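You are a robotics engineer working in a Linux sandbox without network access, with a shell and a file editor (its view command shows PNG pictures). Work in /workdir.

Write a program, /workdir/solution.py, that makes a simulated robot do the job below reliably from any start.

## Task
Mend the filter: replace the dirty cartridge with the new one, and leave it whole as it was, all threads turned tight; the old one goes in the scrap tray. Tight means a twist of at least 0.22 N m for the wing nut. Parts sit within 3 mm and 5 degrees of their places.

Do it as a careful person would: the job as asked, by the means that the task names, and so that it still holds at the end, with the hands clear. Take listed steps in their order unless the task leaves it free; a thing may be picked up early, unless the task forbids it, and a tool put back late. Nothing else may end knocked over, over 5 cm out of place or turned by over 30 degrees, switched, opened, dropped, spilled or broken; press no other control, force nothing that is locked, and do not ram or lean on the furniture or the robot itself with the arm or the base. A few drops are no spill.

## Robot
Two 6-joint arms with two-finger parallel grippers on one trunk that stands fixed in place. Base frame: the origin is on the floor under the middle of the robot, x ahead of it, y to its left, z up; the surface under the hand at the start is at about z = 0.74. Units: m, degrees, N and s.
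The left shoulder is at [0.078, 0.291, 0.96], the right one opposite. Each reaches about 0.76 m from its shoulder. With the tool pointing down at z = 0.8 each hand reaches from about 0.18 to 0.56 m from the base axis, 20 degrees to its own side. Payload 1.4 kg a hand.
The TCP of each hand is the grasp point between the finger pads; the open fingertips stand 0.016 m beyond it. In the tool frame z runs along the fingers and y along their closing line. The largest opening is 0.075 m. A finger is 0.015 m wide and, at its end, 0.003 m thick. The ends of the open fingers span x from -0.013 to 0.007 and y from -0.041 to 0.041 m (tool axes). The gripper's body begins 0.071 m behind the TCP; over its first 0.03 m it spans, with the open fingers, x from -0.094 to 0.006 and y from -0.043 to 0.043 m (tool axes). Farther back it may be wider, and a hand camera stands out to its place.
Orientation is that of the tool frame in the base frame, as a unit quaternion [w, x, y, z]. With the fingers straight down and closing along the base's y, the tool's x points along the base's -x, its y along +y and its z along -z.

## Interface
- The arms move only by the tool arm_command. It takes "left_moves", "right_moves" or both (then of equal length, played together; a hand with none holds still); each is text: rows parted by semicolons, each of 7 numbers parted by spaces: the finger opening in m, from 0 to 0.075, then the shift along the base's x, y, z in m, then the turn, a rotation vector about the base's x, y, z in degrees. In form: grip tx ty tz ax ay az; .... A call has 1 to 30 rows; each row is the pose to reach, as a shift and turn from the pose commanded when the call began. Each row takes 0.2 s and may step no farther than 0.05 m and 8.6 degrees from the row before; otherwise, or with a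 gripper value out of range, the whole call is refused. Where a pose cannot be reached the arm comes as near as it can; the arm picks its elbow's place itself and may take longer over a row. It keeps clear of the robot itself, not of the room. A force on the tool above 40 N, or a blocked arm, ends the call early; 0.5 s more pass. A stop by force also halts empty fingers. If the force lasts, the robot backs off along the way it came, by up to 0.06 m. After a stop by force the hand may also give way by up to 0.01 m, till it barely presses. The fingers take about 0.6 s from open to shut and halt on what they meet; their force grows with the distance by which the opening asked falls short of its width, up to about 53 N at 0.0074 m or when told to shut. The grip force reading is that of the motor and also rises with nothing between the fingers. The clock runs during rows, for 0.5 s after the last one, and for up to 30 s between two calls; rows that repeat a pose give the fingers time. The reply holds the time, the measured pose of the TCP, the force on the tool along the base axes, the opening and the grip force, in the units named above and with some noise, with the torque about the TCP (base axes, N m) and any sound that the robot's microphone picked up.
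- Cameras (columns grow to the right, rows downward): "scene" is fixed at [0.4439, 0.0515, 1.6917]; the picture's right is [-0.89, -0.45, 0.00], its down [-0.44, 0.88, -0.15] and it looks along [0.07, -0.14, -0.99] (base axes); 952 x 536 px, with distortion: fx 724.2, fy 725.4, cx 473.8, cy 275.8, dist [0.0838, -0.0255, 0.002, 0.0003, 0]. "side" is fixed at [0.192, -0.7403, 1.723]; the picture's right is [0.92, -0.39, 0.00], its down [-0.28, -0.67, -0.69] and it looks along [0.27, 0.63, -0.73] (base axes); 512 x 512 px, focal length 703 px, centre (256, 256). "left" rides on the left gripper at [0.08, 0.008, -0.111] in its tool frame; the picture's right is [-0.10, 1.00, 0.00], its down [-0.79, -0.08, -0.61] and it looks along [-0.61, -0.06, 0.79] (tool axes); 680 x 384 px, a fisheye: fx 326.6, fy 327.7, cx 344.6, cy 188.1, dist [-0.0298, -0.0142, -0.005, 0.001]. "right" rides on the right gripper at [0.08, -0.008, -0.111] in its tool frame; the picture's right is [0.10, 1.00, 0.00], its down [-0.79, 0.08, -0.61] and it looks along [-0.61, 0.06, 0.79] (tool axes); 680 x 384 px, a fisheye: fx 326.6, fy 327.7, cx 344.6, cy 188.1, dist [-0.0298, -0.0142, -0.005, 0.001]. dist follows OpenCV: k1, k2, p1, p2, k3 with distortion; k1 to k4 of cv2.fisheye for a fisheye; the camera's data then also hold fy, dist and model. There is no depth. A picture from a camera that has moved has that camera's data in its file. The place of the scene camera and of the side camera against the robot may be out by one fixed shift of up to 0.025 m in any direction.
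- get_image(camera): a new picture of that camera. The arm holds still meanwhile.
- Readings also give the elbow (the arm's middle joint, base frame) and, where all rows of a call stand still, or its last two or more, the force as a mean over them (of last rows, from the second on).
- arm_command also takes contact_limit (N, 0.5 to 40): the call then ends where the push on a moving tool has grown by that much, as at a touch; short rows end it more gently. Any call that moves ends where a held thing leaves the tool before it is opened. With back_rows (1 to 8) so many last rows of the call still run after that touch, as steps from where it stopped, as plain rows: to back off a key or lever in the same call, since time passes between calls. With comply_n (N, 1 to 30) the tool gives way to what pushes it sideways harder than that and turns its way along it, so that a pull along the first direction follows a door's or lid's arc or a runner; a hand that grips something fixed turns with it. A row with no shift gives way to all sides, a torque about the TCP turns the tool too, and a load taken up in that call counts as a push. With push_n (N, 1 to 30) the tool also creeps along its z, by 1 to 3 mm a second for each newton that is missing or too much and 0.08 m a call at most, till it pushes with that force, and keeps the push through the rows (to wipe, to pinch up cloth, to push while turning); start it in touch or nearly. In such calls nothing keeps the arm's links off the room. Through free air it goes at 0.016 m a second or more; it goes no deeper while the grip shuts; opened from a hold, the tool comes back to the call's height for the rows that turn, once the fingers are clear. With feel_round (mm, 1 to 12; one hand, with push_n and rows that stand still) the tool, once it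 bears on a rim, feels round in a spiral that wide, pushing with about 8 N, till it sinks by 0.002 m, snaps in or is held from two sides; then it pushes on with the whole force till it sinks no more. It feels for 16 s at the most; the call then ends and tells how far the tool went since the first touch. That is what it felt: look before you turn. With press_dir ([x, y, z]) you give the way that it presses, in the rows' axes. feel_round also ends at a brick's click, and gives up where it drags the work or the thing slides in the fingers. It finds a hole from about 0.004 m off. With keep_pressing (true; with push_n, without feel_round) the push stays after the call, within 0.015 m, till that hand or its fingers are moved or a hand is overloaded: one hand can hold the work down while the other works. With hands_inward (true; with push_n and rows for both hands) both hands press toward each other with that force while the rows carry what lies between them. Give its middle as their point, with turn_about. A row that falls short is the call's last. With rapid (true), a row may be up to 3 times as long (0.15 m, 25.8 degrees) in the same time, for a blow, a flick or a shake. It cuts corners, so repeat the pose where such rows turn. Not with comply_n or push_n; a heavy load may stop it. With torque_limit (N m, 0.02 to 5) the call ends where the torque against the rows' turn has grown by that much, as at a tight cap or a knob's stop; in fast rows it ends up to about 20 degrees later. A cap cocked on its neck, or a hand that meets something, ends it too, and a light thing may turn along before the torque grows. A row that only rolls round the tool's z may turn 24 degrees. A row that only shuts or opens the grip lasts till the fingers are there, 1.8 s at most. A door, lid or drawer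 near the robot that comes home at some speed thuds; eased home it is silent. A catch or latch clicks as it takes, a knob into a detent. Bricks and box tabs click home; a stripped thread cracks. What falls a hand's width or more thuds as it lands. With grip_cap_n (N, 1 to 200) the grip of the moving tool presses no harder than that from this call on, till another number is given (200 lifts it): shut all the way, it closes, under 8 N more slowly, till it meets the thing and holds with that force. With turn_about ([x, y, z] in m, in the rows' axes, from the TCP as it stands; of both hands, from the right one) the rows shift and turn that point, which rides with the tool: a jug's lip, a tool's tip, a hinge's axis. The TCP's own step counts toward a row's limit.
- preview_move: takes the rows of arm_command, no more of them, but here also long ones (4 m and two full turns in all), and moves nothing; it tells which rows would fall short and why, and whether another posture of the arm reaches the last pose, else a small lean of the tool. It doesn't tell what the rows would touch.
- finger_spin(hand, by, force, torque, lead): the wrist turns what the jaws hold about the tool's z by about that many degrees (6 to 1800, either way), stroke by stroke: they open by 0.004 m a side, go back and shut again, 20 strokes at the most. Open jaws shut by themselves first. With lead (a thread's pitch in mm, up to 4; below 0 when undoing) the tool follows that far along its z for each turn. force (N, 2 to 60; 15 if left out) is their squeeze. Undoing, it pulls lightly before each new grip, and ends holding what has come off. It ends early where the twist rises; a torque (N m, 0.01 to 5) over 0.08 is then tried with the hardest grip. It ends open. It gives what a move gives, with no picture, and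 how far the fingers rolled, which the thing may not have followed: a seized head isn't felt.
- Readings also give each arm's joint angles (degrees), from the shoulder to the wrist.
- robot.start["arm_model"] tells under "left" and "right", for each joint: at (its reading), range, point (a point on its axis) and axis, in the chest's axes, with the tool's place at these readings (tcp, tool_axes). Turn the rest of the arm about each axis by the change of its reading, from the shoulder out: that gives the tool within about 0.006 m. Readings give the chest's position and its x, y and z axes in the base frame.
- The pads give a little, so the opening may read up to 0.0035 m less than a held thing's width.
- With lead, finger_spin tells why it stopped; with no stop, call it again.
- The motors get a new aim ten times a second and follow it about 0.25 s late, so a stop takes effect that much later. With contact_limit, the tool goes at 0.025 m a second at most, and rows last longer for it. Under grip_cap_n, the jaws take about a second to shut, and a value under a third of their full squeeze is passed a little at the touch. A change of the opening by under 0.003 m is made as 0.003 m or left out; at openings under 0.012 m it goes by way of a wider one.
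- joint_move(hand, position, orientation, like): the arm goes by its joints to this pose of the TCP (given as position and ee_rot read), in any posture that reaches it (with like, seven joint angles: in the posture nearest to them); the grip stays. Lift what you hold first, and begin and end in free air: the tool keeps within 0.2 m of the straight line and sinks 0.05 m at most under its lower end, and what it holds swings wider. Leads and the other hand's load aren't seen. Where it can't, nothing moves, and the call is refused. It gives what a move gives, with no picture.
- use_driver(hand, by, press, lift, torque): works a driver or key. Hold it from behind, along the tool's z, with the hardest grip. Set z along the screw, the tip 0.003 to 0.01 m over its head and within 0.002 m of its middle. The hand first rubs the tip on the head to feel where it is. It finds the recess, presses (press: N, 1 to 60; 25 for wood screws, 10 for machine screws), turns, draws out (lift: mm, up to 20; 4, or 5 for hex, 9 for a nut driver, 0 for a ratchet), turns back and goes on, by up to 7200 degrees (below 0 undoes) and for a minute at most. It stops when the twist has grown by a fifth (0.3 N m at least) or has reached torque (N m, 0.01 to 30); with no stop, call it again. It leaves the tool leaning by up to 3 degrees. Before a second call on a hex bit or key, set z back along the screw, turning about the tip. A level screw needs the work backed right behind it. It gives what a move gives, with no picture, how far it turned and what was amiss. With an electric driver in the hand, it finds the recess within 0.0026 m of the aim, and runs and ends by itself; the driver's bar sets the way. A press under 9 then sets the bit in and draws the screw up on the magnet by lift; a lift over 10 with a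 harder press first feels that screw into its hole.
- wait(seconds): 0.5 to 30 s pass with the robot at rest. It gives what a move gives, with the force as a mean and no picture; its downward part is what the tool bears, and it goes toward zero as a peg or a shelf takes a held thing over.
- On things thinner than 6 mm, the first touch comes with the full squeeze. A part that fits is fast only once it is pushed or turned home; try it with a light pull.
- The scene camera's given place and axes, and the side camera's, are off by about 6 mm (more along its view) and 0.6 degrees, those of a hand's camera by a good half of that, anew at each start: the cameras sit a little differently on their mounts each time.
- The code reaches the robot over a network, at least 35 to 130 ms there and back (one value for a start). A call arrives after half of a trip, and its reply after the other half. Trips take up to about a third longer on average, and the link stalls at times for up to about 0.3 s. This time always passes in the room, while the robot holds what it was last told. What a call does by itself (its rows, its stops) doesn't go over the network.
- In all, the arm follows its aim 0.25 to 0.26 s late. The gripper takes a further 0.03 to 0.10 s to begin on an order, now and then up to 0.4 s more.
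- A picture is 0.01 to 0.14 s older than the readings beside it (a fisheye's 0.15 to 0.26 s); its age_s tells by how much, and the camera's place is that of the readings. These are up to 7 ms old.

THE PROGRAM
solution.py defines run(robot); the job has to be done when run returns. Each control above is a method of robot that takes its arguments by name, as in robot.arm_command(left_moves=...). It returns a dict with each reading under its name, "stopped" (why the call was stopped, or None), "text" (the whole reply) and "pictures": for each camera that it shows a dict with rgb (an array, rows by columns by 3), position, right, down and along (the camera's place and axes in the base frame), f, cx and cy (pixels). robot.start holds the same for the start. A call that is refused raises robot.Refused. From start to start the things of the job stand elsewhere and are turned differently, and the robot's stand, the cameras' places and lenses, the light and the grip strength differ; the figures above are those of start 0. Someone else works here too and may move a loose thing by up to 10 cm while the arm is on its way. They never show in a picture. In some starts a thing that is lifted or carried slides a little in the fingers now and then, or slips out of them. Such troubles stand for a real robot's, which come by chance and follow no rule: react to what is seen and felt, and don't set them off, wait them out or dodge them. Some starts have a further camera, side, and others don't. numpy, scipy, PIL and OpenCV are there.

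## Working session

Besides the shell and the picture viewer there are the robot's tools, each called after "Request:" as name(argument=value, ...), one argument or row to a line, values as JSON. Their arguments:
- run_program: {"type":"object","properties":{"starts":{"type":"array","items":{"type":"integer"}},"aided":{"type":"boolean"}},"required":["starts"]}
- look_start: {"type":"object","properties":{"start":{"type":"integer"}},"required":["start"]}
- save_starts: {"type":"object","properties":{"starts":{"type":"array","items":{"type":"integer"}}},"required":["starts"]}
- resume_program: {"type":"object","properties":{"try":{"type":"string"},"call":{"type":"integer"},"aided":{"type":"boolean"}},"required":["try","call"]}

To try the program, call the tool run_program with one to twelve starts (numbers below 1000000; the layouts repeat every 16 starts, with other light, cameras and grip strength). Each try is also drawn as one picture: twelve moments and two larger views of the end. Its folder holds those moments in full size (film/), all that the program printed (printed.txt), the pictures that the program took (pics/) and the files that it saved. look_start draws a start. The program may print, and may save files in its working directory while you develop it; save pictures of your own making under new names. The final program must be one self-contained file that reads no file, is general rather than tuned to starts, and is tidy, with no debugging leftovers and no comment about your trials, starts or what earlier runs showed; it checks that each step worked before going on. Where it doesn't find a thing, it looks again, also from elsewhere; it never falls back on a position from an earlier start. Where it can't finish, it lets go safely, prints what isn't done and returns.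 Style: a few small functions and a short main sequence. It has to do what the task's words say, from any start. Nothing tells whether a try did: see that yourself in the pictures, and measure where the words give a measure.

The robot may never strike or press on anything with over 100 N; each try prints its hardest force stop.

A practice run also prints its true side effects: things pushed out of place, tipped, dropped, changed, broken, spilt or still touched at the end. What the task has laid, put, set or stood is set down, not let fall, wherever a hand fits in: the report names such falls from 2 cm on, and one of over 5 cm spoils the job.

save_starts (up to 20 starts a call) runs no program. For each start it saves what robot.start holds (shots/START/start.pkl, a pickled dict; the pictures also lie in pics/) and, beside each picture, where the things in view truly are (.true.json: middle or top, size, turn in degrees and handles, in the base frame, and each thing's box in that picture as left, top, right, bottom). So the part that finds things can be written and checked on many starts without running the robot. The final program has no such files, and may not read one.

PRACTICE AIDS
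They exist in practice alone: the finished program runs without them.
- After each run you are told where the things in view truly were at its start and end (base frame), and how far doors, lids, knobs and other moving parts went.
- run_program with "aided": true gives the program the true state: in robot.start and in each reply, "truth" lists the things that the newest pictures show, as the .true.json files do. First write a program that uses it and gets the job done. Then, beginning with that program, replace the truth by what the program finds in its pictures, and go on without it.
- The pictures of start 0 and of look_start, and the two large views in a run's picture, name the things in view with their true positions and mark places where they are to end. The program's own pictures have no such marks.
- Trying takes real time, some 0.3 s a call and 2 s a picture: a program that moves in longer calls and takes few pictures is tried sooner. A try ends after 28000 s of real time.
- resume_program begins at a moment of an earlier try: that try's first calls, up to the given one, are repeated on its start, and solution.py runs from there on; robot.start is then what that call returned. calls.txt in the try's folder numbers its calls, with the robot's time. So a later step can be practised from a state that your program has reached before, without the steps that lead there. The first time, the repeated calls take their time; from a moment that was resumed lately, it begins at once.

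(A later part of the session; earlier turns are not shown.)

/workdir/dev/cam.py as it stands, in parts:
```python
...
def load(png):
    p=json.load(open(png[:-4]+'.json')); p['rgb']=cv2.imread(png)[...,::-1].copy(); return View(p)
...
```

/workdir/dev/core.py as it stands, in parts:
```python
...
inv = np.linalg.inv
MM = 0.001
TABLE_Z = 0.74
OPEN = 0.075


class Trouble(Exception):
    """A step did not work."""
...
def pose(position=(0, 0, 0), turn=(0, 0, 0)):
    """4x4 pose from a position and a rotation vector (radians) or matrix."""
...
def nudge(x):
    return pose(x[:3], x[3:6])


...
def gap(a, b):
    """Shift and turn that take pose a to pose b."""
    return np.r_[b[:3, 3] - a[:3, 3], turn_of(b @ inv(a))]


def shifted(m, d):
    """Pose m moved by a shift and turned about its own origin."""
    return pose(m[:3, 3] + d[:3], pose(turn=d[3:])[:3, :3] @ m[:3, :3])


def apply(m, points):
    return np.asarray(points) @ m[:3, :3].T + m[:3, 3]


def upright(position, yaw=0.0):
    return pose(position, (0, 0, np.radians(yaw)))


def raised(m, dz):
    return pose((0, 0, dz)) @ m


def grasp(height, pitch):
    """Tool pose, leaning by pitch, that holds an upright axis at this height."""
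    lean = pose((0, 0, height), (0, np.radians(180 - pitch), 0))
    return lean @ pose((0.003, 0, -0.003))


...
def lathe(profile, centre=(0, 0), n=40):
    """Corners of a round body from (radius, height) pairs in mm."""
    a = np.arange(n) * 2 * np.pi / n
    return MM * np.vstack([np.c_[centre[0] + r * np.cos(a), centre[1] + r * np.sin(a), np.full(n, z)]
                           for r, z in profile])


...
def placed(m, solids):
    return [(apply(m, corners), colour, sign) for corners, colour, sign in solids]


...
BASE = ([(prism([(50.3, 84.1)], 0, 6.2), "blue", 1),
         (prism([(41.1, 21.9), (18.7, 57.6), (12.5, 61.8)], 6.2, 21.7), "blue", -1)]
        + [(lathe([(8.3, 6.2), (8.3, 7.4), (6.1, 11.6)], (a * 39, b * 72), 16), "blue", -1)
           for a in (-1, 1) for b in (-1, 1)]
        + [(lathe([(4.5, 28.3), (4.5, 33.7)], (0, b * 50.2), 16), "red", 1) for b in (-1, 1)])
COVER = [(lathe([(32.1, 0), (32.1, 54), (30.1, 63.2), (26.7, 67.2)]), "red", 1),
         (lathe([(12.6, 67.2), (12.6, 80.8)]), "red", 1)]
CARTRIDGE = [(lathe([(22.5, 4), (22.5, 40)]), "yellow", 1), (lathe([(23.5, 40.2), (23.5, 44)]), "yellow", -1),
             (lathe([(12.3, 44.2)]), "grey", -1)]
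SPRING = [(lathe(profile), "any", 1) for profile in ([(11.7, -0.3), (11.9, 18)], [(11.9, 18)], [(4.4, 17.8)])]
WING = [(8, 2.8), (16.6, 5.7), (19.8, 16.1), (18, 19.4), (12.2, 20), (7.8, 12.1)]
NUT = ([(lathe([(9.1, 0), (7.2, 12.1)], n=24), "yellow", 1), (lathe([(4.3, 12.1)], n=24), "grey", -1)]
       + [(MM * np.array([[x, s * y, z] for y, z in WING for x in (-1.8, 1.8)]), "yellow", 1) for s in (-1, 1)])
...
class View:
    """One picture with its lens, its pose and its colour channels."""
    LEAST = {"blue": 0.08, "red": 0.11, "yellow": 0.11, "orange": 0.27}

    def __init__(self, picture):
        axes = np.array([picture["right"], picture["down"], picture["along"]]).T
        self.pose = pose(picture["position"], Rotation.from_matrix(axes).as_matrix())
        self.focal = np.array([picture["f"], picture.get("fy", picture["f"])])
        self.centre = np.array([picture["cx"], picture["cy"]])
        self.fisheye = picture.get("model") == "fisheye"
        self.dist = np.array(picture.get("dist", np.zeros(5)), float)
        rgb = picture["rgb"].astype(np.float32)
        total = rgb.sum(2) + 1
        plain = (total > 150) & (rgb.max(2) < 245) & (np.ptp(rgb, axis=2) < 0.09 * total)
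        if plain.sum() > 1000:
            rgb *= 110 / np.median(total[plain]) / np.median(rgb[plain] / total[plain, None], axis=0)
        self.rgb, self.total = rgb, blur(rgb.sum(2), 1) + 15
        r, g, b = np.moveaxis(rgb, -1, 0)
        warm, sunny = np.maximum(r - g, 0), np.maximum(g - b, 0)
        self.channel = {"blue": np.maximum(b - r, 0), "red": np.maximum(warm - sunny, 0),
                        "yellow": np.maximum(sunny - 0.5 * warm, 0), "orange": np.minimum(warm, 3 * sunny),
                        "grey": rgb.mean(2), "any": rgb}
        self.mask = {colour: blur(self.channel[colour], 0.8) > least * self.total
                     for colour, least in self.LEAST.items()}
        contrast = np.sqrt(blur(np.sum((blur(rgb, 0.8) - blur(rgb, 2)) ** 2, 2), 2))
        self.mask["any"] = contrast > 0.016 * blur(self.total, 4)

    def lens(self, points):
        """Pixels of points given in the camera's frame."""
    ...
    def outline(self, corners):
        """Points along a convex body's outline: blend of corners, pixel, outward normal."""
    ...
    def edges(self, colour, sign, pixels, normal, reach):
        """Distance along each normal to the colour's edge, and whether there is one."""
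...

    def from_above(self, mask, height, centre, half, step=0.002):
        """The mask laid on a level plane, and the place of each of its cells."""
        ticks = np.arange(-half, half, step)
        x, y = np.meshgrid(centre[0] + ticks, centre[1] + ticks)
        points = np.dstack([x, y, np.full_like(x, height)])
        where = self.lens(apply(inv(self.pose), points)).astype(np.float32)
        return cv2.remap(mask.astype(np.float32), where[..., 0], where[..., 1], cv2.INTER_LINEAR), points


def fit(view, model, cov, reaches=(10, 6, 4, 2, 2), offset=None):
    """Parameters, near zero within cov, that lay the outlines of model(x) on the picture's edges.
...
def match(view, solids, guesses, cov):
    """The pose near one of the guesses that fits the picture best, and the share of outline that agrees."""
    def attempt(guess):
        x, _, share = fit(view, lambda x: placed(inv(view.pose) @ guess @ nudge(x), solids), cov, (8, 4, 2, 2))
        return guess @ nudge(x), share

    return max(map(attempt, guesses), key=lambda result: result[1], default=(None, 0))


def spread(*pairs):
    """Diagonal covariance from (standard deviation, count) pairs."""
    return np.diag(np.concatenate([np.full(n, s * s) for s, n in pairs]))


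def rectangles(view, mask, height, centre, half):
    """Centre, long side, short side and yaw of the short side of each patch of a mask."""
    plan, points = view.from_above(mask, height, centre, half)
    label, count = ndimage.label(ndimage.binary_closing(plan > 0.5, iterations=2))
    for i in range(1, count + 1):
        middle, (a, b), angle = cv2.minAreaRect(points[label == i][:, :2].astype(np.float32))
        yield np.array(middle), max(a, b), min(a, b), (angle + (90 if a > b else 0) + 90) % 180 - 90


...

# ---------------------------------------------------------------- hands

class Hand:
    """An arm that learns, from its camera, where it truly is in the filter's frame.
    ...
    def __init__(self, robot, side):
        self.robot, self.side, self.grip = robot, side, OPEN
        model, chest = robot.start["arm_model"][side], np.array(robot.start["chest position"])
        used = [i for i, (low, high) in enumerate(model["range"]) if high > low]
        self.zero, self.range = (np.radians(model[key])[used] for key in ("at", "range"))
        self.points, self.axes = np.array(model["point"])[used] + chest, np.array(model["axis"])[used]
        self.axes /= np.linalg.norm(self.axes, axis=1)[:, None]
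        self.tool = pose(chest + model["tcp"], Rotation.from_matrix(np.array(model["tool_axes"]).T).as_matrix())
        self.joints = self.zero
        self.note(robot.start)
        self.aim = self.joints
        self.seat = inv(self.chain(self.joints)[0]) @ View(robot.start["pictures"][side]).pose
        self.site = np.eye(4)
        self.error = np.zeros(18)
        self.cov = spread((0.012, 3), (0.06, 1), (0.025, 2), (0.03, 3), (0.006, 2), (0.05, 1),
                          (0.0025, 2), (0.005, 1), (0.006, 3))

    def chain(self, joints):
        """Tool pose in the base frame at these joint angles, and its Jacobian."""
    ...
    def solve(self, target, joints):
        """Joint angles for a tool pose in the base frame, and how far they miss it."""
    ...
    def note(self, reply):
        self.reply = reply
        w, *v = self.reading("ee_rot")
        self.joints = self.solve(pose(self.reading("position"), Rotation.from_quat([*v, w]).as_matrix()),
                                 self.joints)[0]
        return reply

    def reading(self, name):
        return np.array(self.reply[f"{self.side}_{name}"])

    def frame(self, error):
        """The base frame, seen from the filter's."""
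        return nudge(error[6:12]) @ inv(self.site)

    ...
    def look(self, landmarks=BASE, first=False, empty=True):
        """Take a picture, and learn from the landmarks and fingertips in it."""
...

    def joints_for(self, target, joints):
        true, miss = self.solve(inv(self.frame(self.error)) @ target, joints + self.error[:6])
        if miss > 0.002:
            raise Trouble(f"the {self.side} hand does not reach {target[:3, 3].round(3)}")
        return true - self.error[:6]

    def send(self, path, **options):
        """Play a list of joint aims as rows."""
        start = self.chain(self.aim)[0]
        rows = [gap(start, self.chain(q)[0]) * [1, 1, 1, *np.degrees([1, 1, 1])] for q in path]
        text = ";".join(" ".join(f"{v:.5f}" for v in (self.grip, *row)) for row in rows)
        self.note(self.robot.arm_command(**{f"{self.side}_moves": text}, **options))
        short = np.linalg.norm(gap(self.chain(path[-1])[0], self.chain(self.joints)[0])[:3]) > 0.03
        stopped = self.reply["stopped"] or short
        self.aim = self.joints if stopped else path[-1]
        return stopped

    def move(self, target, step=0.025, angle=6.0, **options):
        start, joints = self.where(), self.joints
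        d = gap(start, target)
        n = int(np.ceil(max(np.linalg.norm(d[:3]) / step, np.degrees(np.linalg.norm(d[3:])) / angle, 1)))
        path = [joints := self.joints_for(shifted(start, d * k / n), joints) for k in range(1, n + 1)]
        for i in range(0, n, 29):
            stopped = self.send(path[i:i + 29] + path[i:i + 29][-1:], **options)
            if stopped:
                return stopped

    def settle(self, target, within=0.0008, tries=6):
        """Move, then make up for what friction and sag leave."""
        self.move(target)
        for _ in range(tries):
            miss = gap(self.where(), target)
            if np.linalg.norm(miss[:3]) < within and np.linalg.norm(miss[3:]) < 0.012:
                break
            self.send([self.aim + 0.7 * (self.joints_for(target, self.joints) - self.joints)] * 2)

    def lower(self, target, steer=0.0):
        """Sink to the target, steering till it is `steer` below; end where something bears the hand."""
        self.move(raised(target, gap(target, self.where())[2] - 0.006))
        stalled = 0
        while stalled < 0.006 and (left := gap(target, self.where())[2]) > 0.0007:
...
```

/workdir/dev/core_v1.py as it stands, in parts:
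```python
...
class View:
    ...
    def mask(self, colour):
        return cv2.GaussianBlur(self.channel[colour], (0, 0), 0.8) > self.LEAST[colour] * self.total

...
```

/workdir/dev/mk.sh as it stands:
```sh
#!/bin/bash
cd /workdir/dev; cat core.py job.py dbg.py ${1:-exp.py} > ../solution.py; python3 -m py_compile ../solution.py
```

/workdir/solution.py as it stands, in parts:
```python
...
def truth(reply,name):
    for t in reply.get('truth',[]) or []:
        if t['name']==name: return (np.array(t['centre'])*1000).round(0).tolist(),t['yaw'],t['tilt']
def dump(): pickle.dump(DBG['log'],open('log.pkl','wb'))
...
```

View /tmp/m.png

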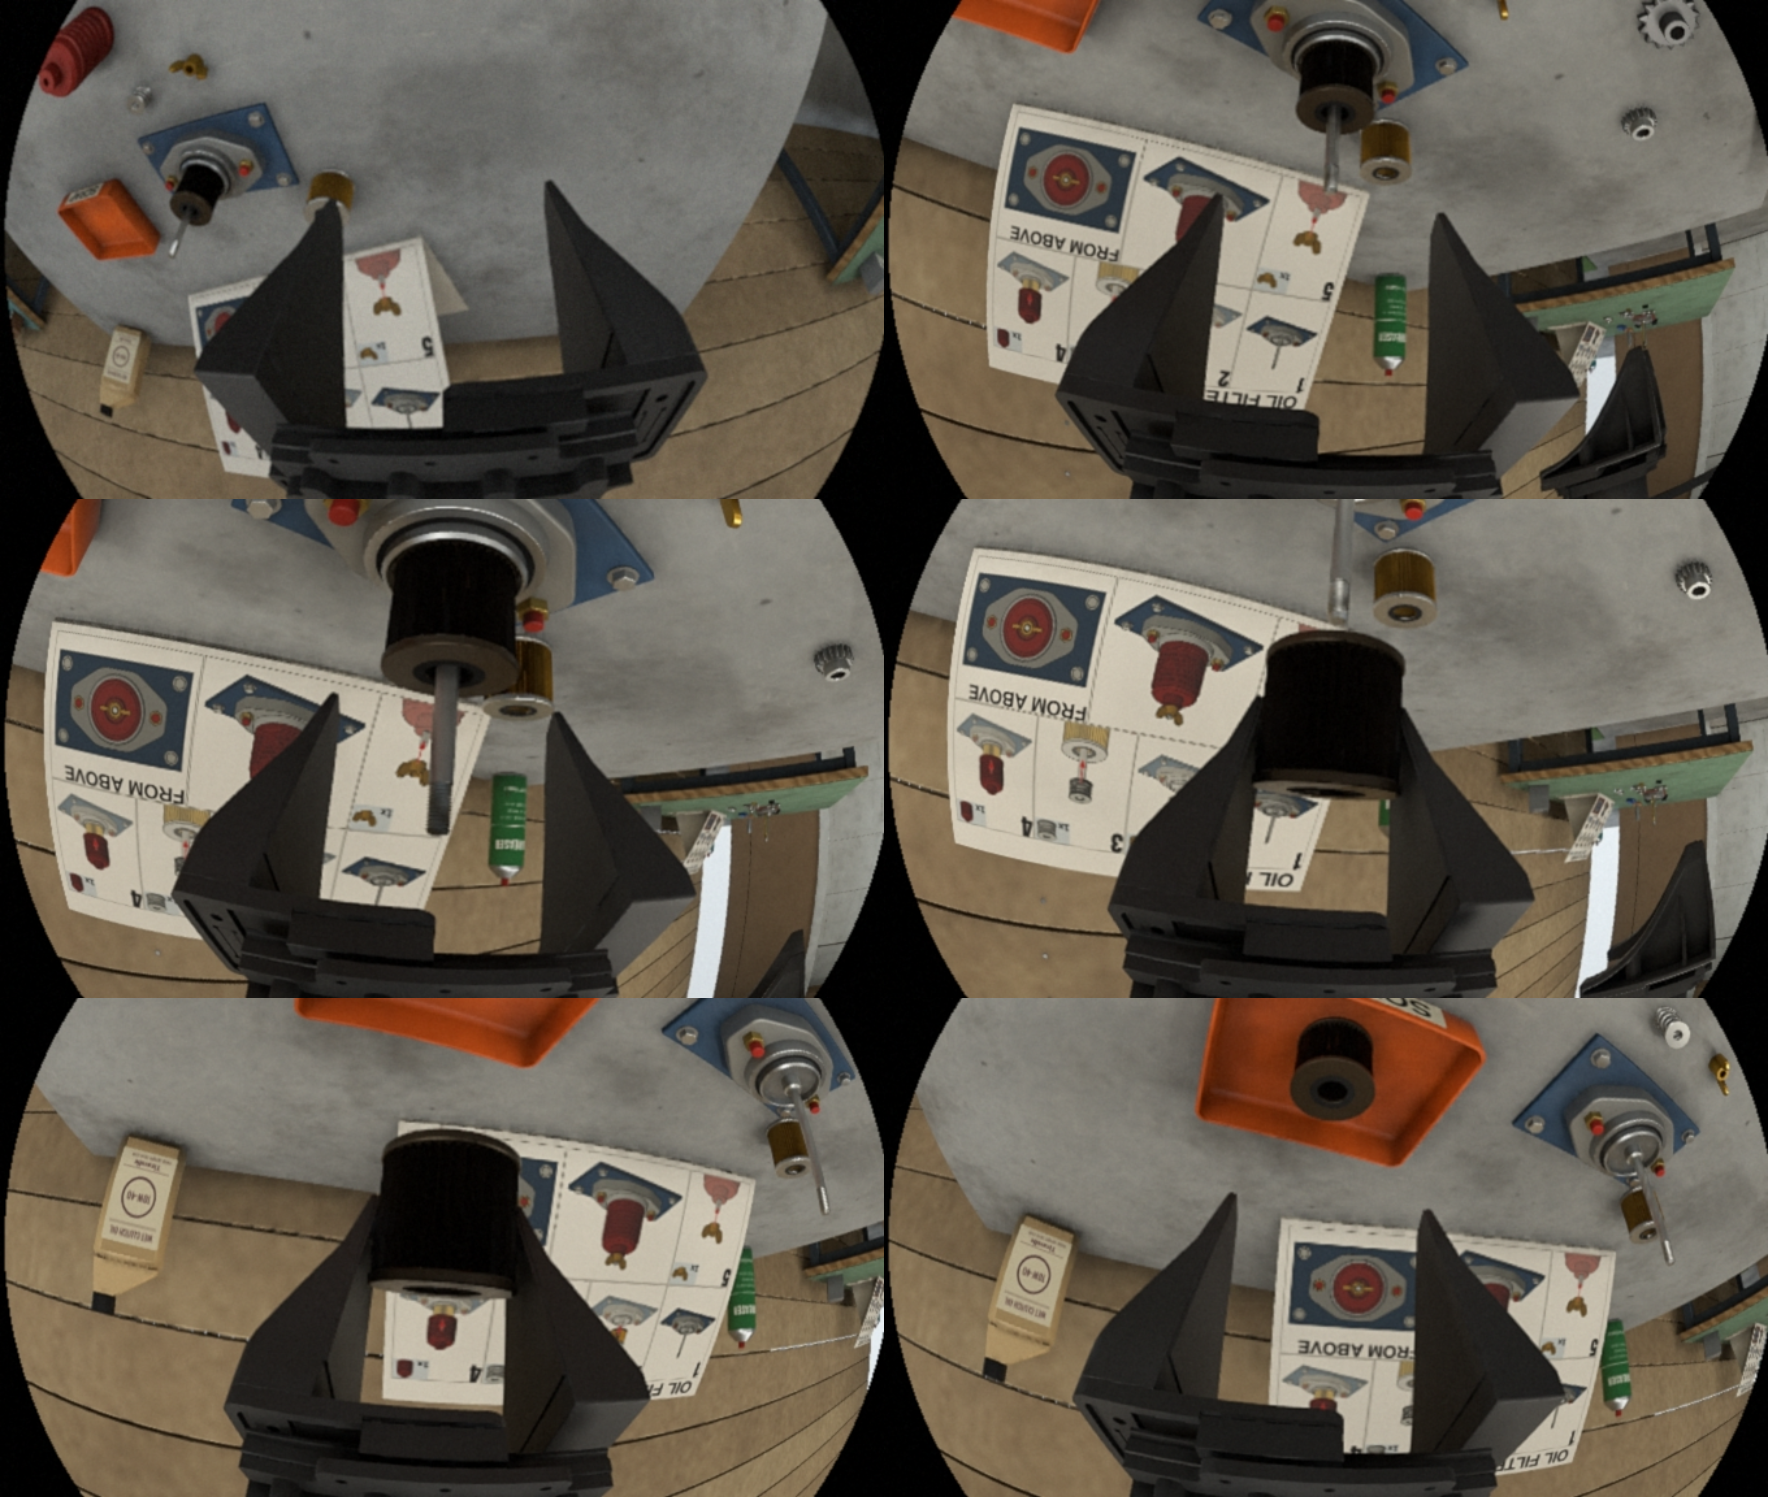

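```bash
cd /workdir/dev; cp core.py core_v2.py; cp job.py job_v1.py; cp dbg.py dbg_v1.py
python3 - <<'E'
s=open('core.py').read()
s=s.replace('''SPRING = [''','''DIRTY = [(lathe([(23.3, 0), (23.3, 44)]), "dark", 1), (lathe([(12.3, 44.2)]), "grey", -1)]
SPRING = [''')
s=s.replace('''"yellow": 0.11, "orange": 0.27}''','''"yellow": 0.11, "orange": 0.27, "dark": 0.1}''')
s=s.replace('''"grey": rgb.mean(2), "any": rgb}''','''"dark": np.maximum(85 - rgb.mean(2), 0), "grey": rgb.mean(2), "any": rgb}''')
s=s.replace('''    def from_above(self, mask, height, centre, half, step=0.002):
        """The mask laid on a level plane, and the place of each of its cells."""
        ticks = np.arange(-half, half, step)
        x, y = np.meshgrid(centre[0] + ticks, centre[1] + ticks)
        points = np.dstack([x, y, np.full_like(x, height)])
        where = self.lens(apply(inv(self.pose), points)).astype(np.float32)
        return cv2.remap(mask.astype(np.float32), where[..., 0], where[..., 1], cv2.INTER_LINEAR), points
''','''    def from_above(self, colour, height, centre, half, unseen=0):
        """A colour's mask laid on a level plane, and the place of each of its cells."""
        ticks = np.arange(-half, half, CELL)
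        x, y = np.meshgrid(centre[0] + ticks, centre[1] + ticks)
        points = np.dstack([x, y, np.full_like(x, height)])
        u, v = np.moveaxis(self.lens(apply(inv(self.pose), points)).astype(np.float32), -1, 0)
        return cv2.remap(self.mask[colour].astype(np.float32), u, v, cv2.INTER_LINEAR, borderValue=unseen) > 0.5, points

    def patches(self, colour, height, centre, half):
        """Centre, long side, short side and yaw of the short side of each patch of a colour."""
        plan, points = self.from_above(colour, height, centre, half)
        label, count = ndimage.label(ndimage.binary_closing(plan, iterations=2))
        for i in range(1, count + 1):
            middle, (a, b), angle = cv2.minAreaRect(points[label == i][:, :2].astype(np.float32))
            yield np.array(middle), max(a, b), min(a, b), (angle + (90 if a > b else 0) + 90) % 180 - 90
''')
a=s.index('def rectangles'); b=s.index('# ---------------------------------------------------------------- hands')
s=s[:a]+s[b:]
s=s.replace('''    def attempt(guess):
        x, _, share = fit(view, lambda x: placed(inv(view.pose) @ guess @ nudge(x), solids), cov, (8, 4, 2, 2))
        return guess @ nudge(x), share

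    return max(map(attempt, guesses), key=lambda result: result[1], default=(None, 0))
''','''    def promise(guess):
        miss, found = np.hstack([view.edges(colour, sign, *view.outline(corners)[1:], 5)
                                 for corners, colour, sign in placed(inv(view.pose) @ guess, solids)])
        return np.mean(found / (1 + (miss / 3) ** 2))

    def attempt(guess):
        x, _, share = fit(view, lambda x: placed(inv(view.pose) @ guess @ nudge(x), solids), cov, (8, 4, 2, 2))
        return guess @ nudge(x), share

    return max(map(attempt, sorted(guesses, key=promise)[-10:]), key=lambda result: result[1], default=(None, 0))
''')
s=s.replace("OPEN = 0.075\n","OPEN = 0.075\nCELL = 0.002\n")
s=s.replace("self.site = np.eye(4)","self.site = pose((0, 0, TABLE_Z))")
a=s.index('    def joints_for'); 
s=s[:a]+'''    def joints_for(self, target, joints):
        true, miss = self.solve(inv(self.frame(self.error)) @ target, joints + self.error[:6])
        if miss > 0.002:
            raise Trouble(f"the {self.side} hand does not reach {target[:3, 3].round(3)}")
        return true - self.error[:6]

    def reaches(self, target):
        true, miss = self.solve(inv(self.frame(self.error)) @ target, self.joints + self.error[:6])
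        room = np.abs(self.range - (true - self.error[:6])[:, None]).min(1)
        inside = np.abs(true - self.error[:6] - self.range.mean(1)) < np.ptp(self.range, axis=1) / 2
        return miss < 0.001 and inside.all() and (room > np.radians([3, 3, 25, 6, 3, 3])).all()

    def send(self, path, **options):
        """Play a list of joint aims as rows; tells why they stopped early, if they did."""
        start = self.chain(self.aim)[0]
        rows = [gap(start, self.chain(q)[0]) * [1, 1, 1, *np.degrees([1, 1, 1])] for q in path]
        text = ";".join(" ".join(f"{v:.5f}" for v in (self.grip, *row)) for row in rows)
        self.note(self.robot.arm_command(**{f"{self.side}_moves": text}, **options))
        short = np.linalg.norm(gap(self.chain(path[-1])[0], self.chain(self.joints)[0])[:3]) > 0.03
        stopped = self.reply["stopped"] or ("fell short" if short else "")
        self.aim = self.joints if stopped else path[-1]
        return stopped

    def move(self, target, step=0.025, angle=6.0, **options):
        start, joints = self.where(), self.joints
        d = gap(start, target)
        n = int(np.ceil(max(np.linalg.norm(d[:3]) / step, np.degrees(np.linalg.norm(d[3:])) / angle, 1)))
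        path = [joints := self.joints_for(shifted(start, d * k / n), joints) for k in range(1, n + 1)]
        for i in range(0, n, 29):
            stopped = self.send(path[i:i + 29] + path[i:i + 29][-1:], **options)
            if stopped:
                break
        return stopped

    def steer(self, target):
        """A short move that also makes up for what friction and sag have left."""
        return self.send([self.aim + 0.8 * (self.joints_for(target, self.joints) - self.joints)] * 2)

    def settle(self, target, within=0.0015):
        self.move(target)
        for _ in range(3):
            if np.linalg.norm(gap(self.where(), target)[:3]) > within:
                self.steer(target)

    def lift(self, height):
        start = self.where()
        for dz in np.arange(0.008, height + 0.008, 0.008):
            if self.steer(raised(start, dz)):
                break

    def lower(self, target, guided=0.0):
        """Sink to the target, unsteered over the last `guided` of the way; end where something bears the hand."""
        self.move(raised(target, max(gap(target, self.where())[2] - 0.006, 0)))
        stalled = 0
        while stalled < 0.006 and (left := gap(target, self.where())[2]) > 0.0007:
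            step = min(np.clip(abs(left - guided) / 3, 0.002, 0.005), left + 0.0005)
            if self.steer(raised(target, left - step) if left > guided else raised(self.where(), -step)):
                break
            stalled = stalled + step if left - gap(target, self.where())[2] < 0.2 * step else 0

    def set_grip(self, opening, **options):
        self.grip = opening
        return self.send([self.aim] * 2, **options)
'''
open('core.py','w').write(s)
E
cat > job.py <<'E'


# ---------------------------------------------------------------- finding

STUD_TIP = 0.126
CLEAR = 0.142
SWING = 70
SURVEY = [(0, 0.19), (-0.14, 0.1), (-0.14, -0.08), (0, 0), (0, -0.18), (0.08, 0.1), (-0.1, 0.3)]


class Part:
    """Sizes in mm: seat and entry are the heights of its foot when fitted and where the stud begins to guide it."""

    def __init__(self, name, solids, width, height, hold, seat, entry, least, pitch=28, winged=False):
        self.name, self.solids, self.least, self.pitch, self.winged = name, solids, least, pitch, winged
        self.width, self.height, self.hold, self.seat, self.entry = MM * np.array([width, height, hold, seat, entry])
        self.at, self.in_hand, self.home = upright((0, 0, self.seat)), None, None


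def yaw_of(m):
    """Yaw of a part or a tool, by its y axis."""
    return np.degrees(np.arctan2(-m[0, 1], m[1, 1]))


def on_stud(part):
    return np.linalg.norm(part.at[:2, 3]) < 0.012 and part.at[2, 3] > 0.02


def leaning(hand, least, *poses):
    """The least pitch at which the hand reaches all these poses, each given as a function of the pitch."""
    for pitch in range(least, 47, 3):
        if all(hand.reaches(tool(pitch)) for tool in poses):
            return pitch
    raise Trouble(f"the {hand.side} hand does not reach {poses[0](least)[:3, 3].round(3)}")


def travel(hand, target, below=0.02):
    """Go over everything to the target, with this much hanging below the grasp point."""
    here = hand.where()
    stops = [raised(m, max(CLEAR + below - m[2, 3], 0)) for m in (here, target)]
    for stop in (stops if np.linalg.norm(gap(here, target)[:2]) > 0.02 else []) + [target]:
        if np.linalg.norm(gap(hand.where(), stop)) > 0.004 and (why := hand.move(stop)):
            raise Trouble(why)


def park(hand):
    side = 1 if hand.side == "left" else -1
    travel(hand, hand.frame(hand.error) @ upright((0.32, side * 0.37, TABLE_Z), side * 10) @ grasp(0.27, 10))


def stand_off(hand, place, height=0.19, turn=0.0, least=15):
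    """Go to where the hand's camera has a clear view of a place."""
    def tool(pitch):
        x, _, z = (grasp(height, pitch) @ hand.seat)[:3, 3]
        back = x + (z - place[2]) * np.tan(np.radians(pitch + 22))
        return upright((*place[:2], 0), hand.heading(place) + turn) @ pose((-back, 0, 0)) @ grasp(height, pitch)

    travel(hand, tool(leaning(hand, least, tool)))


def find_plate(view):
    for middle, long, short, yaw in view.patches("blue", TABLE_Z + 0.005, (0.45, 0), 0.5):
        if abs(long - 0.17) < 0.015 and abs(short - 0.103) < 0.012:
            return upright((*middle, TABLE_Z), yaw)


def overviews(robot, hands):
    """Pictures of the table with both arms out of the way: from the fixed cameras, then from the hands."""
    for hand in hands:
        park(hand)
    for camera in ("scene", "scene", "side"):
        if camera in robot.start["pictures"]:
            yield View(robot.get_image(camera=camera)["pictures"][camera])
    for hand in hands:
        for place in ((0.5, 0.1, 0), (0.5, -0.1, 0)):
            stand_off(hand, apply(hand.frame(hand.error), place) * [1, 1, 0], 0.27)
            yield View(robot.get_image(camera=hand.side)["pictures"][hand.side])
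        park(hand)


def find_filter(robot, hands, parts):
    """Find the filter, and near each part's wished home a bare place to keep it."""
    for view in overviews(robot, hands):
        if (site := find_plate(view)) is not None:
            break
    else:
        raise Trouble("the filter is not to be seen")
    for hand in hands:
        hand.site = site
    view.pose = inv(site) @ view.pose
    taken, points = view.from_above("any", 0, (-0.1, 0), 0.2, unseen=1)
    for part, wish in parts:
        room = ndimage.distance_transform_edt(~ndimage.binary_opening(taken, iterations=2)) * CELL
        cost = np.linalg.norm(points - [*wish, 0], axis=2) + 10 * np.maximum(part.width / 2 + 0.03 - room, 0)
        part.home = points.reshape(-1, 3)[cost.argmin()]
        taken |= np.linalg.norm(points - part.home, axis=2) < part.width / 2 + 0.01


def calibrate(hand, landmarks):
    """Learn the hand's errors from several views of the filter."""
    least = 15 if hand.side == "left" else 27
    for i, (height, turn, more) in enumerate([(0.21, 0, 0), (0.17, 0, 9), (0.18, -35, 3), (0.18, 35, 3), (0.16, 0, 9)]):
        stand_off(hand, (0, 0, 0.03), height, turn, least + more)
        view = hand.look(landmarks, first=i == 0)
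    if view.support < 0.2:
        raise Trouble(f"the {hand.side} hand's camera does not make out the filter")


def spot(view, part, near, half):
    """The part's pose in this picture, on the stud or standing on the table near a place; None if it is not there."""
    yaws = range(0, 180, 20) if part.winged else [0]
    ticks = np.arange(-2, 3) * part.width / 8
    threaded = [upright((0, 0, z), yaw) for z in np.arange(part.seat, part.entry + 0.004, 0.004) for yaw in yaws]
    standing = [upright((x + dx, y + dy, 0), yaw)
                for (x, y), long, short, _ in view.patches(part.solids[0][1], part.height / 2, near, half)
                if 0.6 * part.width < long < 1.5 * part.width + 2 * part.height and short < 1.5 * part.width + 0.01
                and x < 0.17 for dx in ticks for dy in ticks for yaw in yaws]
    results = [match(view, part.solids, standing, spread((0.008, 2), (0.0005, 1), (0.005, 2), (0.3, 1)))]
    if np.abs(near[:2]).max() < half:
        results.append(match(view, part.solids, threaded, spread((0.001, 2), (0.003, 1), (0.02, 2), (0.3, 1))))
    found, share = max(results, key=lambda result: result[1])
    return found if share > part.least else None


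def locate(hand, part):
    """Look for the part where it was last, then all over the table."""
    for i, place in enumerate([part.at[:3, 3]] + [np.array([*xy, 0]) for xy in SURVEY]):
        try:
            stand_off(hand, place, 0.22 if i else 0.19)
        except Trouble:
            continue
        if (found := spot(hand.look(), part, place, 0.16 if i else 0.05)) is not None:
            part.at = found
            return
    raise Trouble(f"the {part.name} is not to be seen")


def find_tray(hand, near, empty):
    for place in (near, (0, -0.2, 0), (0.05, -0.3, 0)):
        stand_off(hand, place, 0.22, least=27)
        for middle, long, short, _ in hand.look(empty=empty).patches("orange", 0.02, place, 0.25):
            if 0.12 < long < 0.22 and short > 0.09:
                return np.array([*middle, 0.004])
    raise Trouble("the scrap tray is not to be seen")


# ---------------------------------------------------------------- handling

def check_hold(hand, part):
    """See how the part lies in the fingers now."""
    if abs(hand.reading("opening") - part.width) > 0.004:
        raise Trouble(f"the {part.name} is not in the fingers")
    view = hand.look(empty=False)
    guesses = [raised(hand.where(), dz) @ pose((dx, 0, 0), (0, tilt, 0))
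               for dz in (-0.009, -0.006, -0.003, 0, 0.002) for dx in (-0.002, 0, 0.002) for tilt in (-0.15, 0, 0.15)]
    cov = np.diag(np.square([0.002, 0.0007, 0.002, 0.02, 0.08, 0.03]))
    tool, share = match(view, placed(part.in_hand, part.solids), guesses, cov)
    if share > 0.8 * part.least:
        part.in_hand = inv(hand.where()) @ tool @ part.in_hand


def foot(hand, part):
    return (hand.where() @ part.in_hand)[:3, 3]


def grip_pose(hand, part):
    place = part.at[:3, 3]
    yaw = hand.heading(place)
    if part.winged:
        yaw += (yaw_of(part.at) - yaw + 90) % 180 - 90

    def tool(pitch):
        return upright(place, yaw) @ grasp(part.hold, pitch)

    return tool(leaning(hand, part.pitch, tool, lambda pitch: raised(tool(pitch), CLEAR + 0.01 - place[2])))


def grip(hand, part):
    """Close the fingers on the part, after a last look from just above it."""
    hand.set_grip(min(part.width + 0.03, OPEN))
    top = max(part.height, STUD_TIP - part.at[2, 3] if on_stud(part) else 0)
    travel(hand, raised(grip_pose(hand, part), top - part.hold + 0.03))
    if (found := spot(hand.look(), part, part.at[:3, 3], 0.06)) is None:
        raise Trouble(f"the {part.name} is no longer where it was")
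    part.at = found
    hand.lower(grip_pose(hand, part))
    part.in_hand = inv(hand.where()) @ upright(part.at[:3, 3], yaw_of(hand.where()))
    hand.set_grip(0, grip_cap_n=40)


def pick(hand, part):
    (unscrew if part.winged and on_stud(part) else grip)(hand, part)
    hand.lift(CLEAR - foot(hand, part)[2] if on_stud(part) else 0.016)
    check_hold(hand, part)


def let_go(hand, part):
    hand.send([hand.joints] * 2)
    part.at, part.in_hand = hand.where() @ part.in_hand, None
    hand.set_grip(min(part.width + 0.02, OPEN))
    hand.lift(part.height - part.hold + 0.02)


def set_down(hand, part, place):
    def tool(dz):
        return upright(place + [0, 0, dz], hand.heading(place)) @ inv(part.in_hand)

    travel(hand, tool(0.04), part.hold)
    check_hold(hand, part)
    hand.lower(tool(-0.006), 0.008)
    let_go(hand, part)


def put_on_stud(hand, part):
    """Lower the part over the stud; where it catches, lift it a little, look and try beside."""
    yaw = hand.heading((0, 0)) + (50 if part.winged else 0)
    home = part.seat + (0.010 if part.winged else 0.003)

    def tool(z, miss=(0, 0)):
        return upright((*miss, z), yaw) @ inv(part.in_hand)

    travel(hand, tool(CLEAR + 0.005), part.hold)
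    check_hold(hand, part)
    if part.entry < 0.1:
        hand.lower(tool(part.entry + 0.02))
        check_hold(hand, part)
    for miss in 0.0013 * np.array([(0, 0), (0, 0), (1, 0), (0, 1), (-1, 0), (0, -1)]):
        hand.lower(tool(part.seat - 0.005, miss), part.entry - part.seat + 0.006)
        check_hold(hand, part)
        if foot(hand, part)[2] < max(home, min(part.entry - 0.02, part.seat + 0.009)):
            if part.winged:
                yaw -= 110
                hand.move(tool(foot(hand, part)[2] - 0.003), angle=8, torque_limit=0.15)
            return let_go(hand, part)
        hand.settle(tool(max(foot(hand, part)[2], part.entry) + 0.01))
        check_hold(hand, part)
    raise Trouble(f"the {part.name} does not go onto the stud")


def free(hand, part):
    """Let go safely: set down what is still in the fingers, open them and rise."""
    if part.in_hand is not None and hand.reading("opening") > 0.008:
        hand.lift(CLEAR - foot(hand, part)[2])
        travel(hand, upright(part.home + [0, 0, 0.04], hand.heading(part.home)) @ inv(part.in_hand), part.hold)
        hand.lower(raised(hand.where(), -0.046))
        let_go(hand, part)
    elif part.in_hand is not None:
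        part.at, part.in_hand = upright(foot(hand, part) * [1, 1, 0]), None
    hand.set_grip(OPEN)


# ---------------------------------------------------------------- the wing nut

def see_nut(hand, nut):
    """Find the nut's height and yaw on the stud."""
    view = hand.look(BASE + placed(pose((0, 0, 0.03)), COVER))
    guesses = [upright((0, 0, nut.at[2, 3] + dz), yaw) for dz in (-0.002, 0, 0.002) for yaw in range(0, 180, 10)]
    found, share = match(view, NUT, guesses, spread((0.0005, 2), (0.003, 1), (0.01, 2), (0.2, 1)))
    if share < 0.2:
        raise Trouble("the wing nut is not to be seen on the stud")
    nut.at = upright((0, 0, found[2, 3]), yaw_of(found))


def stroke(hand, nut, way, lead=0, **options):
    """Grip the nut as far back as the wrist goes and turn it: way 1 undoes it, -1 does it up.

    The fingers take the wings' tips where those lie within the wrist's swing, and else the hub.
    Returns whether they hold the tips, and why the turn stopped early.
    """
    heading = hand.heading((0, 0))

    def plan():
        slack = (way * (yaw_of(nut.at) - heading) + SWING) % 180
        return heading - way * (SWING - slack % 90 + (lead if slack < 90 else 0)), slack < 90

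    def tool(yaw, tips):
        return upright(nut.at[:3, 3], yaw) @ grasp(0.0175 if tips else 0.020, nut.pitch)

    hand.set_grip(0.06)
    travel(hand, raised(tool(*plan()), 0.002))
    if plan()[1] or lead:
        see_nut(hand, nut)
    start, tips = plan()
    hand.settle(tool(start, tips))
    hand.set_grip(0, grip_cap_n=200 if lead else 40)
    if abs(hand.reading("opening") - (nut.width if tips else 0.017)) > 0.005:
        hand.set_grip(0.06)
        see_nut(hand, nut)
        return False, "missed"
    why = hand.move(tool(start + way * 30 if lead and tips else heading + way * SWING, tips), **options)
    turned = yaw_of(hand.where()) - start
    nut.at = upright(nut.at[:3, 3], yaw_of(nut.at) + (turned if tips else way * max(way * turned - 24, 0)))
    return tips, why


def unscrew(hand, nut):
    """Undo the nut till a light pull lifts it."""
    for i in range(60):
        tips, why = stroke(hand, nut, 1, lead=6 if i < 2 else 0, angle=8)
        if tips and not why and nut.at[2, 3] > nut.seat + 0.005:
            held = hand.where()
            hand.move(raised(held, 0.007))
            if gap(held, hand.where())[2] > 0.003:
                nut.in_hand = inv(held) @ upright(nut.at[:3, 3], yaw_of(held))
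                return
            hand.move(held)
    raise Trouble("the wing nut does not come off")


def screw_down(hand, nut):
    """Run the nut down to the cover, then turn it till the twist has been reached twice."""
    tight, lead = 0, 0
    for _ in range(70):
        near = nut.at[2, 3] < nut.seat + 0.0015
        _, why = stroke(hand, nut, -1, lead, angle=2 if lead else 4 if near else 8, torque_limit=0.35 if lead else 0.15)
        tight += bool(lead) and "torque" in why
        lead = 6 if near and "torque" in why or lead and tight else 0
        if tight == 2:
            hand.set_grip(0.06)
            return see_nut(hand, nut)
    raise Trouble("the wing nut does not come tight")


# ---------------------------------------------------------------- the job

def bring(hand, part, there, put):
    """Find the part, pick it up and put it, till it is seen to be there."""
    for _ in range(7):
        try:
            locate(hand, part)
            if there():
                return
            pick(hand, part)
            put()
        except (Trouble, hand.robot.Refused) as trouble:
            print(f"{part.name}: {trouble}")
            free(hand, part)
    raise Trouble(f"the {part.name} could not be moved")


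def remove(hand, part):
    bring(hand, part, lambda: not on_stud(part), lambda: set_down(hand, part, part.home))


def scrap(hand, part):
    def in_tray():
        return not on_stud(part) and np.linalg.norm(find_tray(hand, part.home, True) - part.at[:3, 3]) < 0.055

    def put():
        part.home = find_tray(hand, part.home, False)
        set_down(hand, part, part.home)

    bring(hand, part, in_tray, put)


def install(hand, part):
    top = part.seat + (0.010 if part.winged else 0.002)
    bring(hand, part, lambda: on_stud(part) and part.at[2, 3] < top, lambda: put_on_stud(hand, part))


def plan(robot, left, right):
    nut = Part("wing nut", NUT, 38.8, 20, 19, 111, 126, least=0.25, pitch=22, winged=True)
    cover = Part("cover", COVER, 64.4, 81, 53, 30, 66, least=0.3)
    spring = Part("spring", SPRING, 22.9, 18, 20, 74, 126, least=0.4, pitch=22)
    dirty = Part("dirty cartridge", DIRTY, 45.9, 44, 30, 30, 37, least=0.3, pitch=34)
    new = Part("new cartridge", CARTRIDGE, 45.9, 44, 32, 30, 37, least=0.25)
    new.at, new.home, dirty.home = upright((*SURVEY[0], 0)), np.array([*SURVEY[0], 0]), np.array([0.05, -0.23, 0])
    wishes = [(nut, (-0.115, 0.03)), (spring, (-0.1, -0.045)), (cover, (-0.19, -0.08))]
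    return [("find the filter", find_filter, robot, (left, right), wishes),
            ("sight the left hand", calibrate, left, BASE + placed(cover.at, COVER)),
            ("take off the wing nut", remove, left, nut),
            ("take off the cover", remove, left, cover),
            ("take off the spring", remove, left, spring),
            ("clear the left hand", park, left),
            ("sight the right hand", calibrate, right, BASE),
            ("put the dirty cartridge in the scrap tray", scrap, right, dirty),
            ("clear the right hand", park, right),
            ("fit the new cartridge", install, left, new),
            ("fit the spring", install, left, spring),
            ("fit the cover", install, left, cover),
            ("fit the wing nut", install, left, nut),
            ("tighten the wing nut", screw_down, left, nut)]


def run(robot):
    hands = Hand(robot, "left"), Hand(robot, "right")
    steps = plan(robot, *hands)
    for i, (_, step, *arguments) in enumerate(steps):
        try:
            step(*arguments)
        except (Trouble, robot.Refused) as trouble:
            print(f"Stopped: {trouble}. Not done: {'; '.join(task for task, *_ in steps[i:])}.")
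            break
    for hand in hands:
        hand.set_grip(OPEN)
        park(hand)
E
cat > dbg.py <<'E'


# ---- development harness (not part of the final program)
import pickle, time, traceback, os
np.set_printoptions(precision=1,suppress=True,linewidth=220)
DBG=dict(n=0,log=[],matches=[],resume=None,t0=time.time())
TRUE={'new cartridge':'new cartridge','spring':'filter spring','cover':'finned filter cover','wing nut':'wing nut','dirty cartridge':'dirty cartridge'}
def overlay(view,solids,z=2):
    o=cv2.resize(np.clip(view.rgb*1.25,0,255).astype(np.uint8),None,fx=z,fy=z,interpolation=cv2.INTER_CUBIC)
    for c,col,sg in solids:
        _,uv,n=view.outline(c); d,ok=view.edges(col,sg,uv,n,2)
        for u,dd,k in zip(uv,d,ok):
            if abs(u).max()<2000: cv2.circle(o,tuple(np.round((u+.5)*z-.5).astype(int)),0,((0,255,0) if abs(dd)<0.8 else (255,255,0)) if k else (0,160,255),1)
    return o
def snap(view,solids=(),tag=''):
    cv2.imwrite(f"d{DBG['robot'].n:04d}_{tag}.jpg",overlay(view,placed(inv(view.pose),solids))[...,::-1],[1,85])
def keep(view,tag,**kw):
    pic=dict(view.picture); pic['rgb']=cv2.imencode('.png',pic['rgb'])[1]
    DBG['log'].append(dict(tag=tag,pic=pic,pose=view.pose.copy(),n=DBG['robot'].n,truth=dict(DBG['robot'].truth),**kw))
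_vi=View.__init__
def _vinit(self,picture):
    _vi(self,picture); self.picture=picture; DBG['view']=self
View.__init__=_vinit
class Proxy:
    def __init__(s,robot,n=0): s.r=robot; s.start=robot.start; s.Refused=robot.Refused; s.n=n; s.truth={}; s.seen={}; s.take(robot.start)
    def take(s,r):
        for t in r.get('truth',[]) or []: s.truth[t['name']]=t; s.seen[t['name']]=s.n
    def __getattr__(s,name):
        def call(**kw):
            s.n+=1
            try: r=getattr(s.r,name)(**kw)
            except s.Refused as e: print('     #',s.n,name,'REFUSED',e); s.n-=0; raise
            s.take(r)
            extra=[l for l in r['text'].split('\n') if not l.startswith(('left','right','chest','clock','taken','truth'))]
            if extra: print('     #',s.n,name,str(extra)[:170])
            return r
        return call
    def t(s,name):
        t=s.truth.get(TRUE.get(name,name))
        return t and ((np.array(t['centre'])-origin())*1000).round(0).tolist()+[t['yaw'],t['tilt']]
def origin():
    t=DBG['robot'].truth.get('scrap')
    DBG.setdefault('origin',np.array(t['top'])+[-0.05,0.23,-0.004] if t else None)
    return DBG['origin'] if DBG['origin'] is not None else np.array([0.5,0.05,0.74])
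def tell(h): return f"open {h.reading('opening')*1000:.1f} F{h.reading('wrist_force')} Tz {h.reading('torque')[2]:.2f}"
def NOTE(tag,part,at,extra='',pic=True):
    robot=DBG['robot']; view=DBG['view']; t=robot.truth.get(TRUE[part.name]); err=''
    if t:
        err=f"true {robot.t(part.name)}" + ('' if robot.seen[TRUE[part.name]]>=robot.n-1 else '(old)')
        if at is not None: err+=f" err {(apply(at,[0,0,part.height/2])+origin()-t['centre'])*1000}"
    where='None' if at is None else f"{at[:3,3]*1000} yaw {yaw_of(at):.0f} tilt {np.degrees(np.arccos(min(at[2,2],1))):.1f}"
    print(f'  [{robot.n}]',tag,part.name,where,'share',[round(float(m[1]),2) for m in DBG['matches']],f'marks {getattr(view,"support",0):.2f}',err,extra)
    if pic:
        snap(view,BASE+(placed(at,part.solids) if at is not None else []),f'{tag}_{part.name.split()[0]}'); keep(view,tag,name=part.name,at=at)
    DBG['matches']=[]
def wrap(name,after,before=None):
    f=globals()[name]
    def g(*a,**k):
        b=before and before(*a,**k)
        r=f(*a,**k); after(r,b,*a,**k); return r
    globals()[name]=g
wrap('match',lambda r,b,*a: DBG['matches'].append(r))
wrap('spot',lambda r,b,view,part,*a: NOTE('spot',part,r))
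wrap('check_hold',lambda r,b,hand,part: NOTE('hold',part,hand.where()@part.in_hand,f"moved {gap(b,part.in_hand)*[1000,1000,1000,57.3,57.3,57.3]} {tell(hand)}"),lambda hand,part: part.in_hand.copy())
def _nut(r,b,hand,nut):
    DBG['n']+=1; NOTE('nut',nut,nut.at,pic=DBG['n']%6==1 or DBG['matches'][-1][1]<0.3)
wrap('see_nut',_nut)
wrap('stroke',lambda r,b,hand,nut,way,lead=0,**k: (lead or r[1]) and print('     stroke',way,'lead',lead,r[0],r[1][:60],tell(hand)))
wrap('find_tray',lambda r,b,*a: (print(f"  [{DBG['robot'].n}] tray",r*1000,DBG['robot'].t('scrap tray')),snap(DBG['view'],[],'tray')))
wrap('let_go',lambda r,b,hand,part: print(f"  [{DBG['robot'].n}] let go {part.name} at",part.at[:3,3]*1000))
def _cal(r,b,hand,l): print('  calibrated',np.degrees(hand.error[:6]),hand.error[6:9]*1000,np.degrees(hand.error[9:12]),hand.error[12:15]*1000,np.degrees(hand.error[15:]),round(DBG['view'].support,2)); snap(DBG['view'],l,'cal')
wrap('calibrate',_cal)
wrap('find_filter',lambda r,b,robot,hands,parts: print('  site',hands[0].site[:3,3]*1000,round(yaw_of(hands[0].site),1),[(p.name,p.home[:2]*1000) for p,_ in parts]))
_plan=plan; _run=run
def plan(robot,left,right):
    steps=_plan(robot,left,right)
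    parts={a.name:a for s in steps for a in s if isinstance(a,Part)}
    first=0
    if DBG['resume']:
        first,robot.n,hs,ps,DBG['origin']=pickle.load(open(DBG['resume'],'rb'))
        for h,d in zip((left,right),hs): h.__dict__.update(d)
        for k,d in ps.items(): parts[k].at,parts[k].in_hand,parts[k].home=d
    def staged(i,task,step):
        def go(*a):
            print(f"STEP {i} {task} call {robot.n} t {time.time()-DBG['t0']:.0f}",flush=True)
            pickle.dump((i,robot.n,[{k:v for k,v in h.__dict__.items() if k!='robot'} for h in (left,right)],{k:(p.at,p.in_hand,p.home) for k,p in parts.items()},origin()),open(f'ck{i}.pkl','wb'))
            return step(*a)
        return go
    return [(task,staged(i,task,step),*a) for i,(task,step,*a) in enumerate(steps)][first:DBG.get('last')]
def run(robot):
    DBG["robot"]=Proxy(robot)
    if DBG['resume']: DBG['robot'].start=pickle.load(open(os.path.dirname(DBG['resume'])+'/start.pkl','rb'))
    pickle.dump(DBG['robot'].start,open('start.pkl','wb'))
    try: _run(DBG["robot"])
    except Exception: traceback.print_exc(file=__import__('sys').stdout)
    finally: pickle.dump(DBG['log'],open('log.pkl','wb'))
    print('END',DBG['robot'].n,f"t {time.time()-DBG['t0']:.0f}")
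E
echo "" > exp.py; ./mk.sh
cat > off.py <<'E'
# offline helpers
import pickle,sys,glob,os
exec(open('/workdir/dev/core.py').read()); exec(open('/workdir/dev/job.py').read())
np.set_printoptions(precision=1,suppress=True,linewidth=220)
exec('def overlay'+open('/workdir/dev/dbg.py').read().split('def overlay')[1].split('def snap')[0])
class Fake:
    def __init__(s,k=0): s.start=pickle.load(open(f'/workdir/shots/{k}/start.pkl','rb'))
def views_of(*runs,tag=None,name=None):
    for r in runs:
      for d in sorted(glob.glob(f'/workdir/runs/{r}*')):
        if not os.path.exists(d+'/log.pkl'): continue
        for e in pickle.load(open(d+'/log.pkl','rb')):
            if tag and e['tag']!=tag or name and e.get('name')!=name: continue
            pic=dict(e['pic'])
            if pic['rgb'].ndim<3: pic['rgb']=cv2.imdecode(pic['rgb'],1)
            v=View(pic); v.pose=e['pose']; v.e=e; v.run=os.path.basename(d); yield v
E
cat > /tmp/dry.py <<'E'
exec(open('/workdir/dev/off.py').read())
# dry kinematic check of parks, stand-offs and grips
for k in range(0,16):
    r=Fake(k); L,R=Hand(r,'left'),Hand(r,'right')
    def mk(h):
        def send(path,**o):
            q=np.array(path); m=np.degrees(np.minimum(q-h.range[:,0],h.range[:,1]-q)).min(0); h.worst=np.minimum(h.worst,m)
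            h.joints=h.aim=path[-1]; return ''
        h.send=send; h.worst=np.full(6,99.)
    mk(L); mk(R); park(L); park(R)
    site=upright((0.5,0.1 if k==3 else 0.05,0.74)); L.site=R.site=site
    out=[]
    for h in (L,R):
        least = 15 if h.side == "left" else 27
        for i, (height, turn, more) in enumerate([(0.21, 0, 0), (0.17, 0, 9), (0.18, -35, 3), (0.18, 35, 3), (0.16, 0, 9)]):
            stand_off(h, (0, 0, 0.03), height, turn, least + more); w=h.where(); out.append((w[:3,3]*1000).round().tolist()+[round(np.degrees(np.arccos(-w[2,2])))])
        for xy in SURVEY:
            try: stand_off(h,np.array([*xy,0]),0.22); w=h.where(); out.append(round(np.degrees(np.arccos(-w[2,2]))))
            except Trouble as t: out.append(str(t)[-22:])
    if k in(0,3): print(out)
    d=Part("dirty cartridge", DIRTY, 45.9, 44, 30, 30, 37, least=0.3, pitch=34)
    print(k,L.worst,R.worst,round(np.degrees(np.arccos(-grip_pose(R,d)[2,2]))))
E
python3 /tmp/dry.py
```

```text
[[-82.0, 47.0, 212.0, 15], [-85.0, 48.0, 172.0, 24], [-36.0, 75.0, 182.0, 18], [-83.0, -8.0, 182.0, 18], [-76.0, 43.0, 162.0, 24], 15, 15, 15, 15, 18, 15, 15, [-123.0, -98.0, 211.0, 27], [-127.0, -101.0, 171.0, 36], [-139.0, -8.0, 181.0, 30], [-39.0, -133.0, 181.0, 30], [-114.0, -91.0, 162.0, 36], 24, 15, 15, 15, 15, 24, 27]
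0 [99.  70.1 50.7  3.6 76.1 77.4] [99.  70.6 41.4  2.  65.7 72.7] 34
1 [99.  69.9 51.1  2.5 76.  77.3] [99.  70.6 41.3  2.4 65.7 72.7] 34
2 [99.  70.  51.   2.2 76.  77.3] [99.  70.6 41.4  1.7 65.7 72.7] 34
[[-88.0, 40.0, 212.0, 15], [-91.0, 41.0, 172.0, 24], [-43.0, 73.0, 182.0, 18], [-83.0, -16.0, 182.0, 18], [-81.0, 37.0, 162.0, 24], 15, 15, 15, 15, 15, 15, 15, [-117.0, -107.0, 211.0, 27], [-121.0, -110.0, 171.0, 36], [-139.0, -18.0, 181.0, 30], [-31.0, -137.0, 181.0, 30], [-109.0, -99.0, 162.0, 36], 27, 15, 15, 15, 15, 27, 30]
3 [99.  65.3 49.   3.6 75.9 76.8] [99.  68.3 38.2 14.3 66.  73.6] 34
4 [99.  70.  51.1  2.4 76.  77.3] [99.  70.6 41.3 14.3 65.7 72.7] 34
5 [99.  70.  51.1  3.  76.  77.3] [99.  70.7 41.5 14.3 65.7 72.7] 34
6 [99.  70.  50.9  2.5 76.  77.3] [99.  70.3 40.8 14.3 65.7 72.8] 34
7 [99.  69.6 51.7  3.3 76.  77.2] [99.  70.8 41.7 14.3 65.7 72.7] 34
8 [99.  69.7 51.5  2.7 76.  77.3] [99.  70.9 41.8  2.  65.7 72.6] 34
9 [99.  69.6 51.8  3.  76.  77.2] [99.  70.9 41.8  2.  65.7 72.6] 34
10 [99.  69.7 51.7  2.  76.  77.2] [99.  71.  42.   1.5 65.7 72.6] 34
11 [99.  69.8 51.5  3.  76.  77.3] [99.  71.  42.2  2.8 65.7 72.6] 34
12 [99.  69.7 51.8  3.  76.  77.2] [99.  70.9 42.   2.1 65.7 72.6] 34
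13 [99.  70.  51.1  2.8 76.  77.3] [99.  70.8 41.7  2.4 65.7 72.7] 34
14 [99.  69.6 51.8  2.8 76.  77.2] [99.  70.6 41.4  2.4 65.7 72.7] 34
15 [99.  69.8 51.6  2.5 76.  77.3] [99.  70.7 41.5 14.3 65.7 72.7] 34
```

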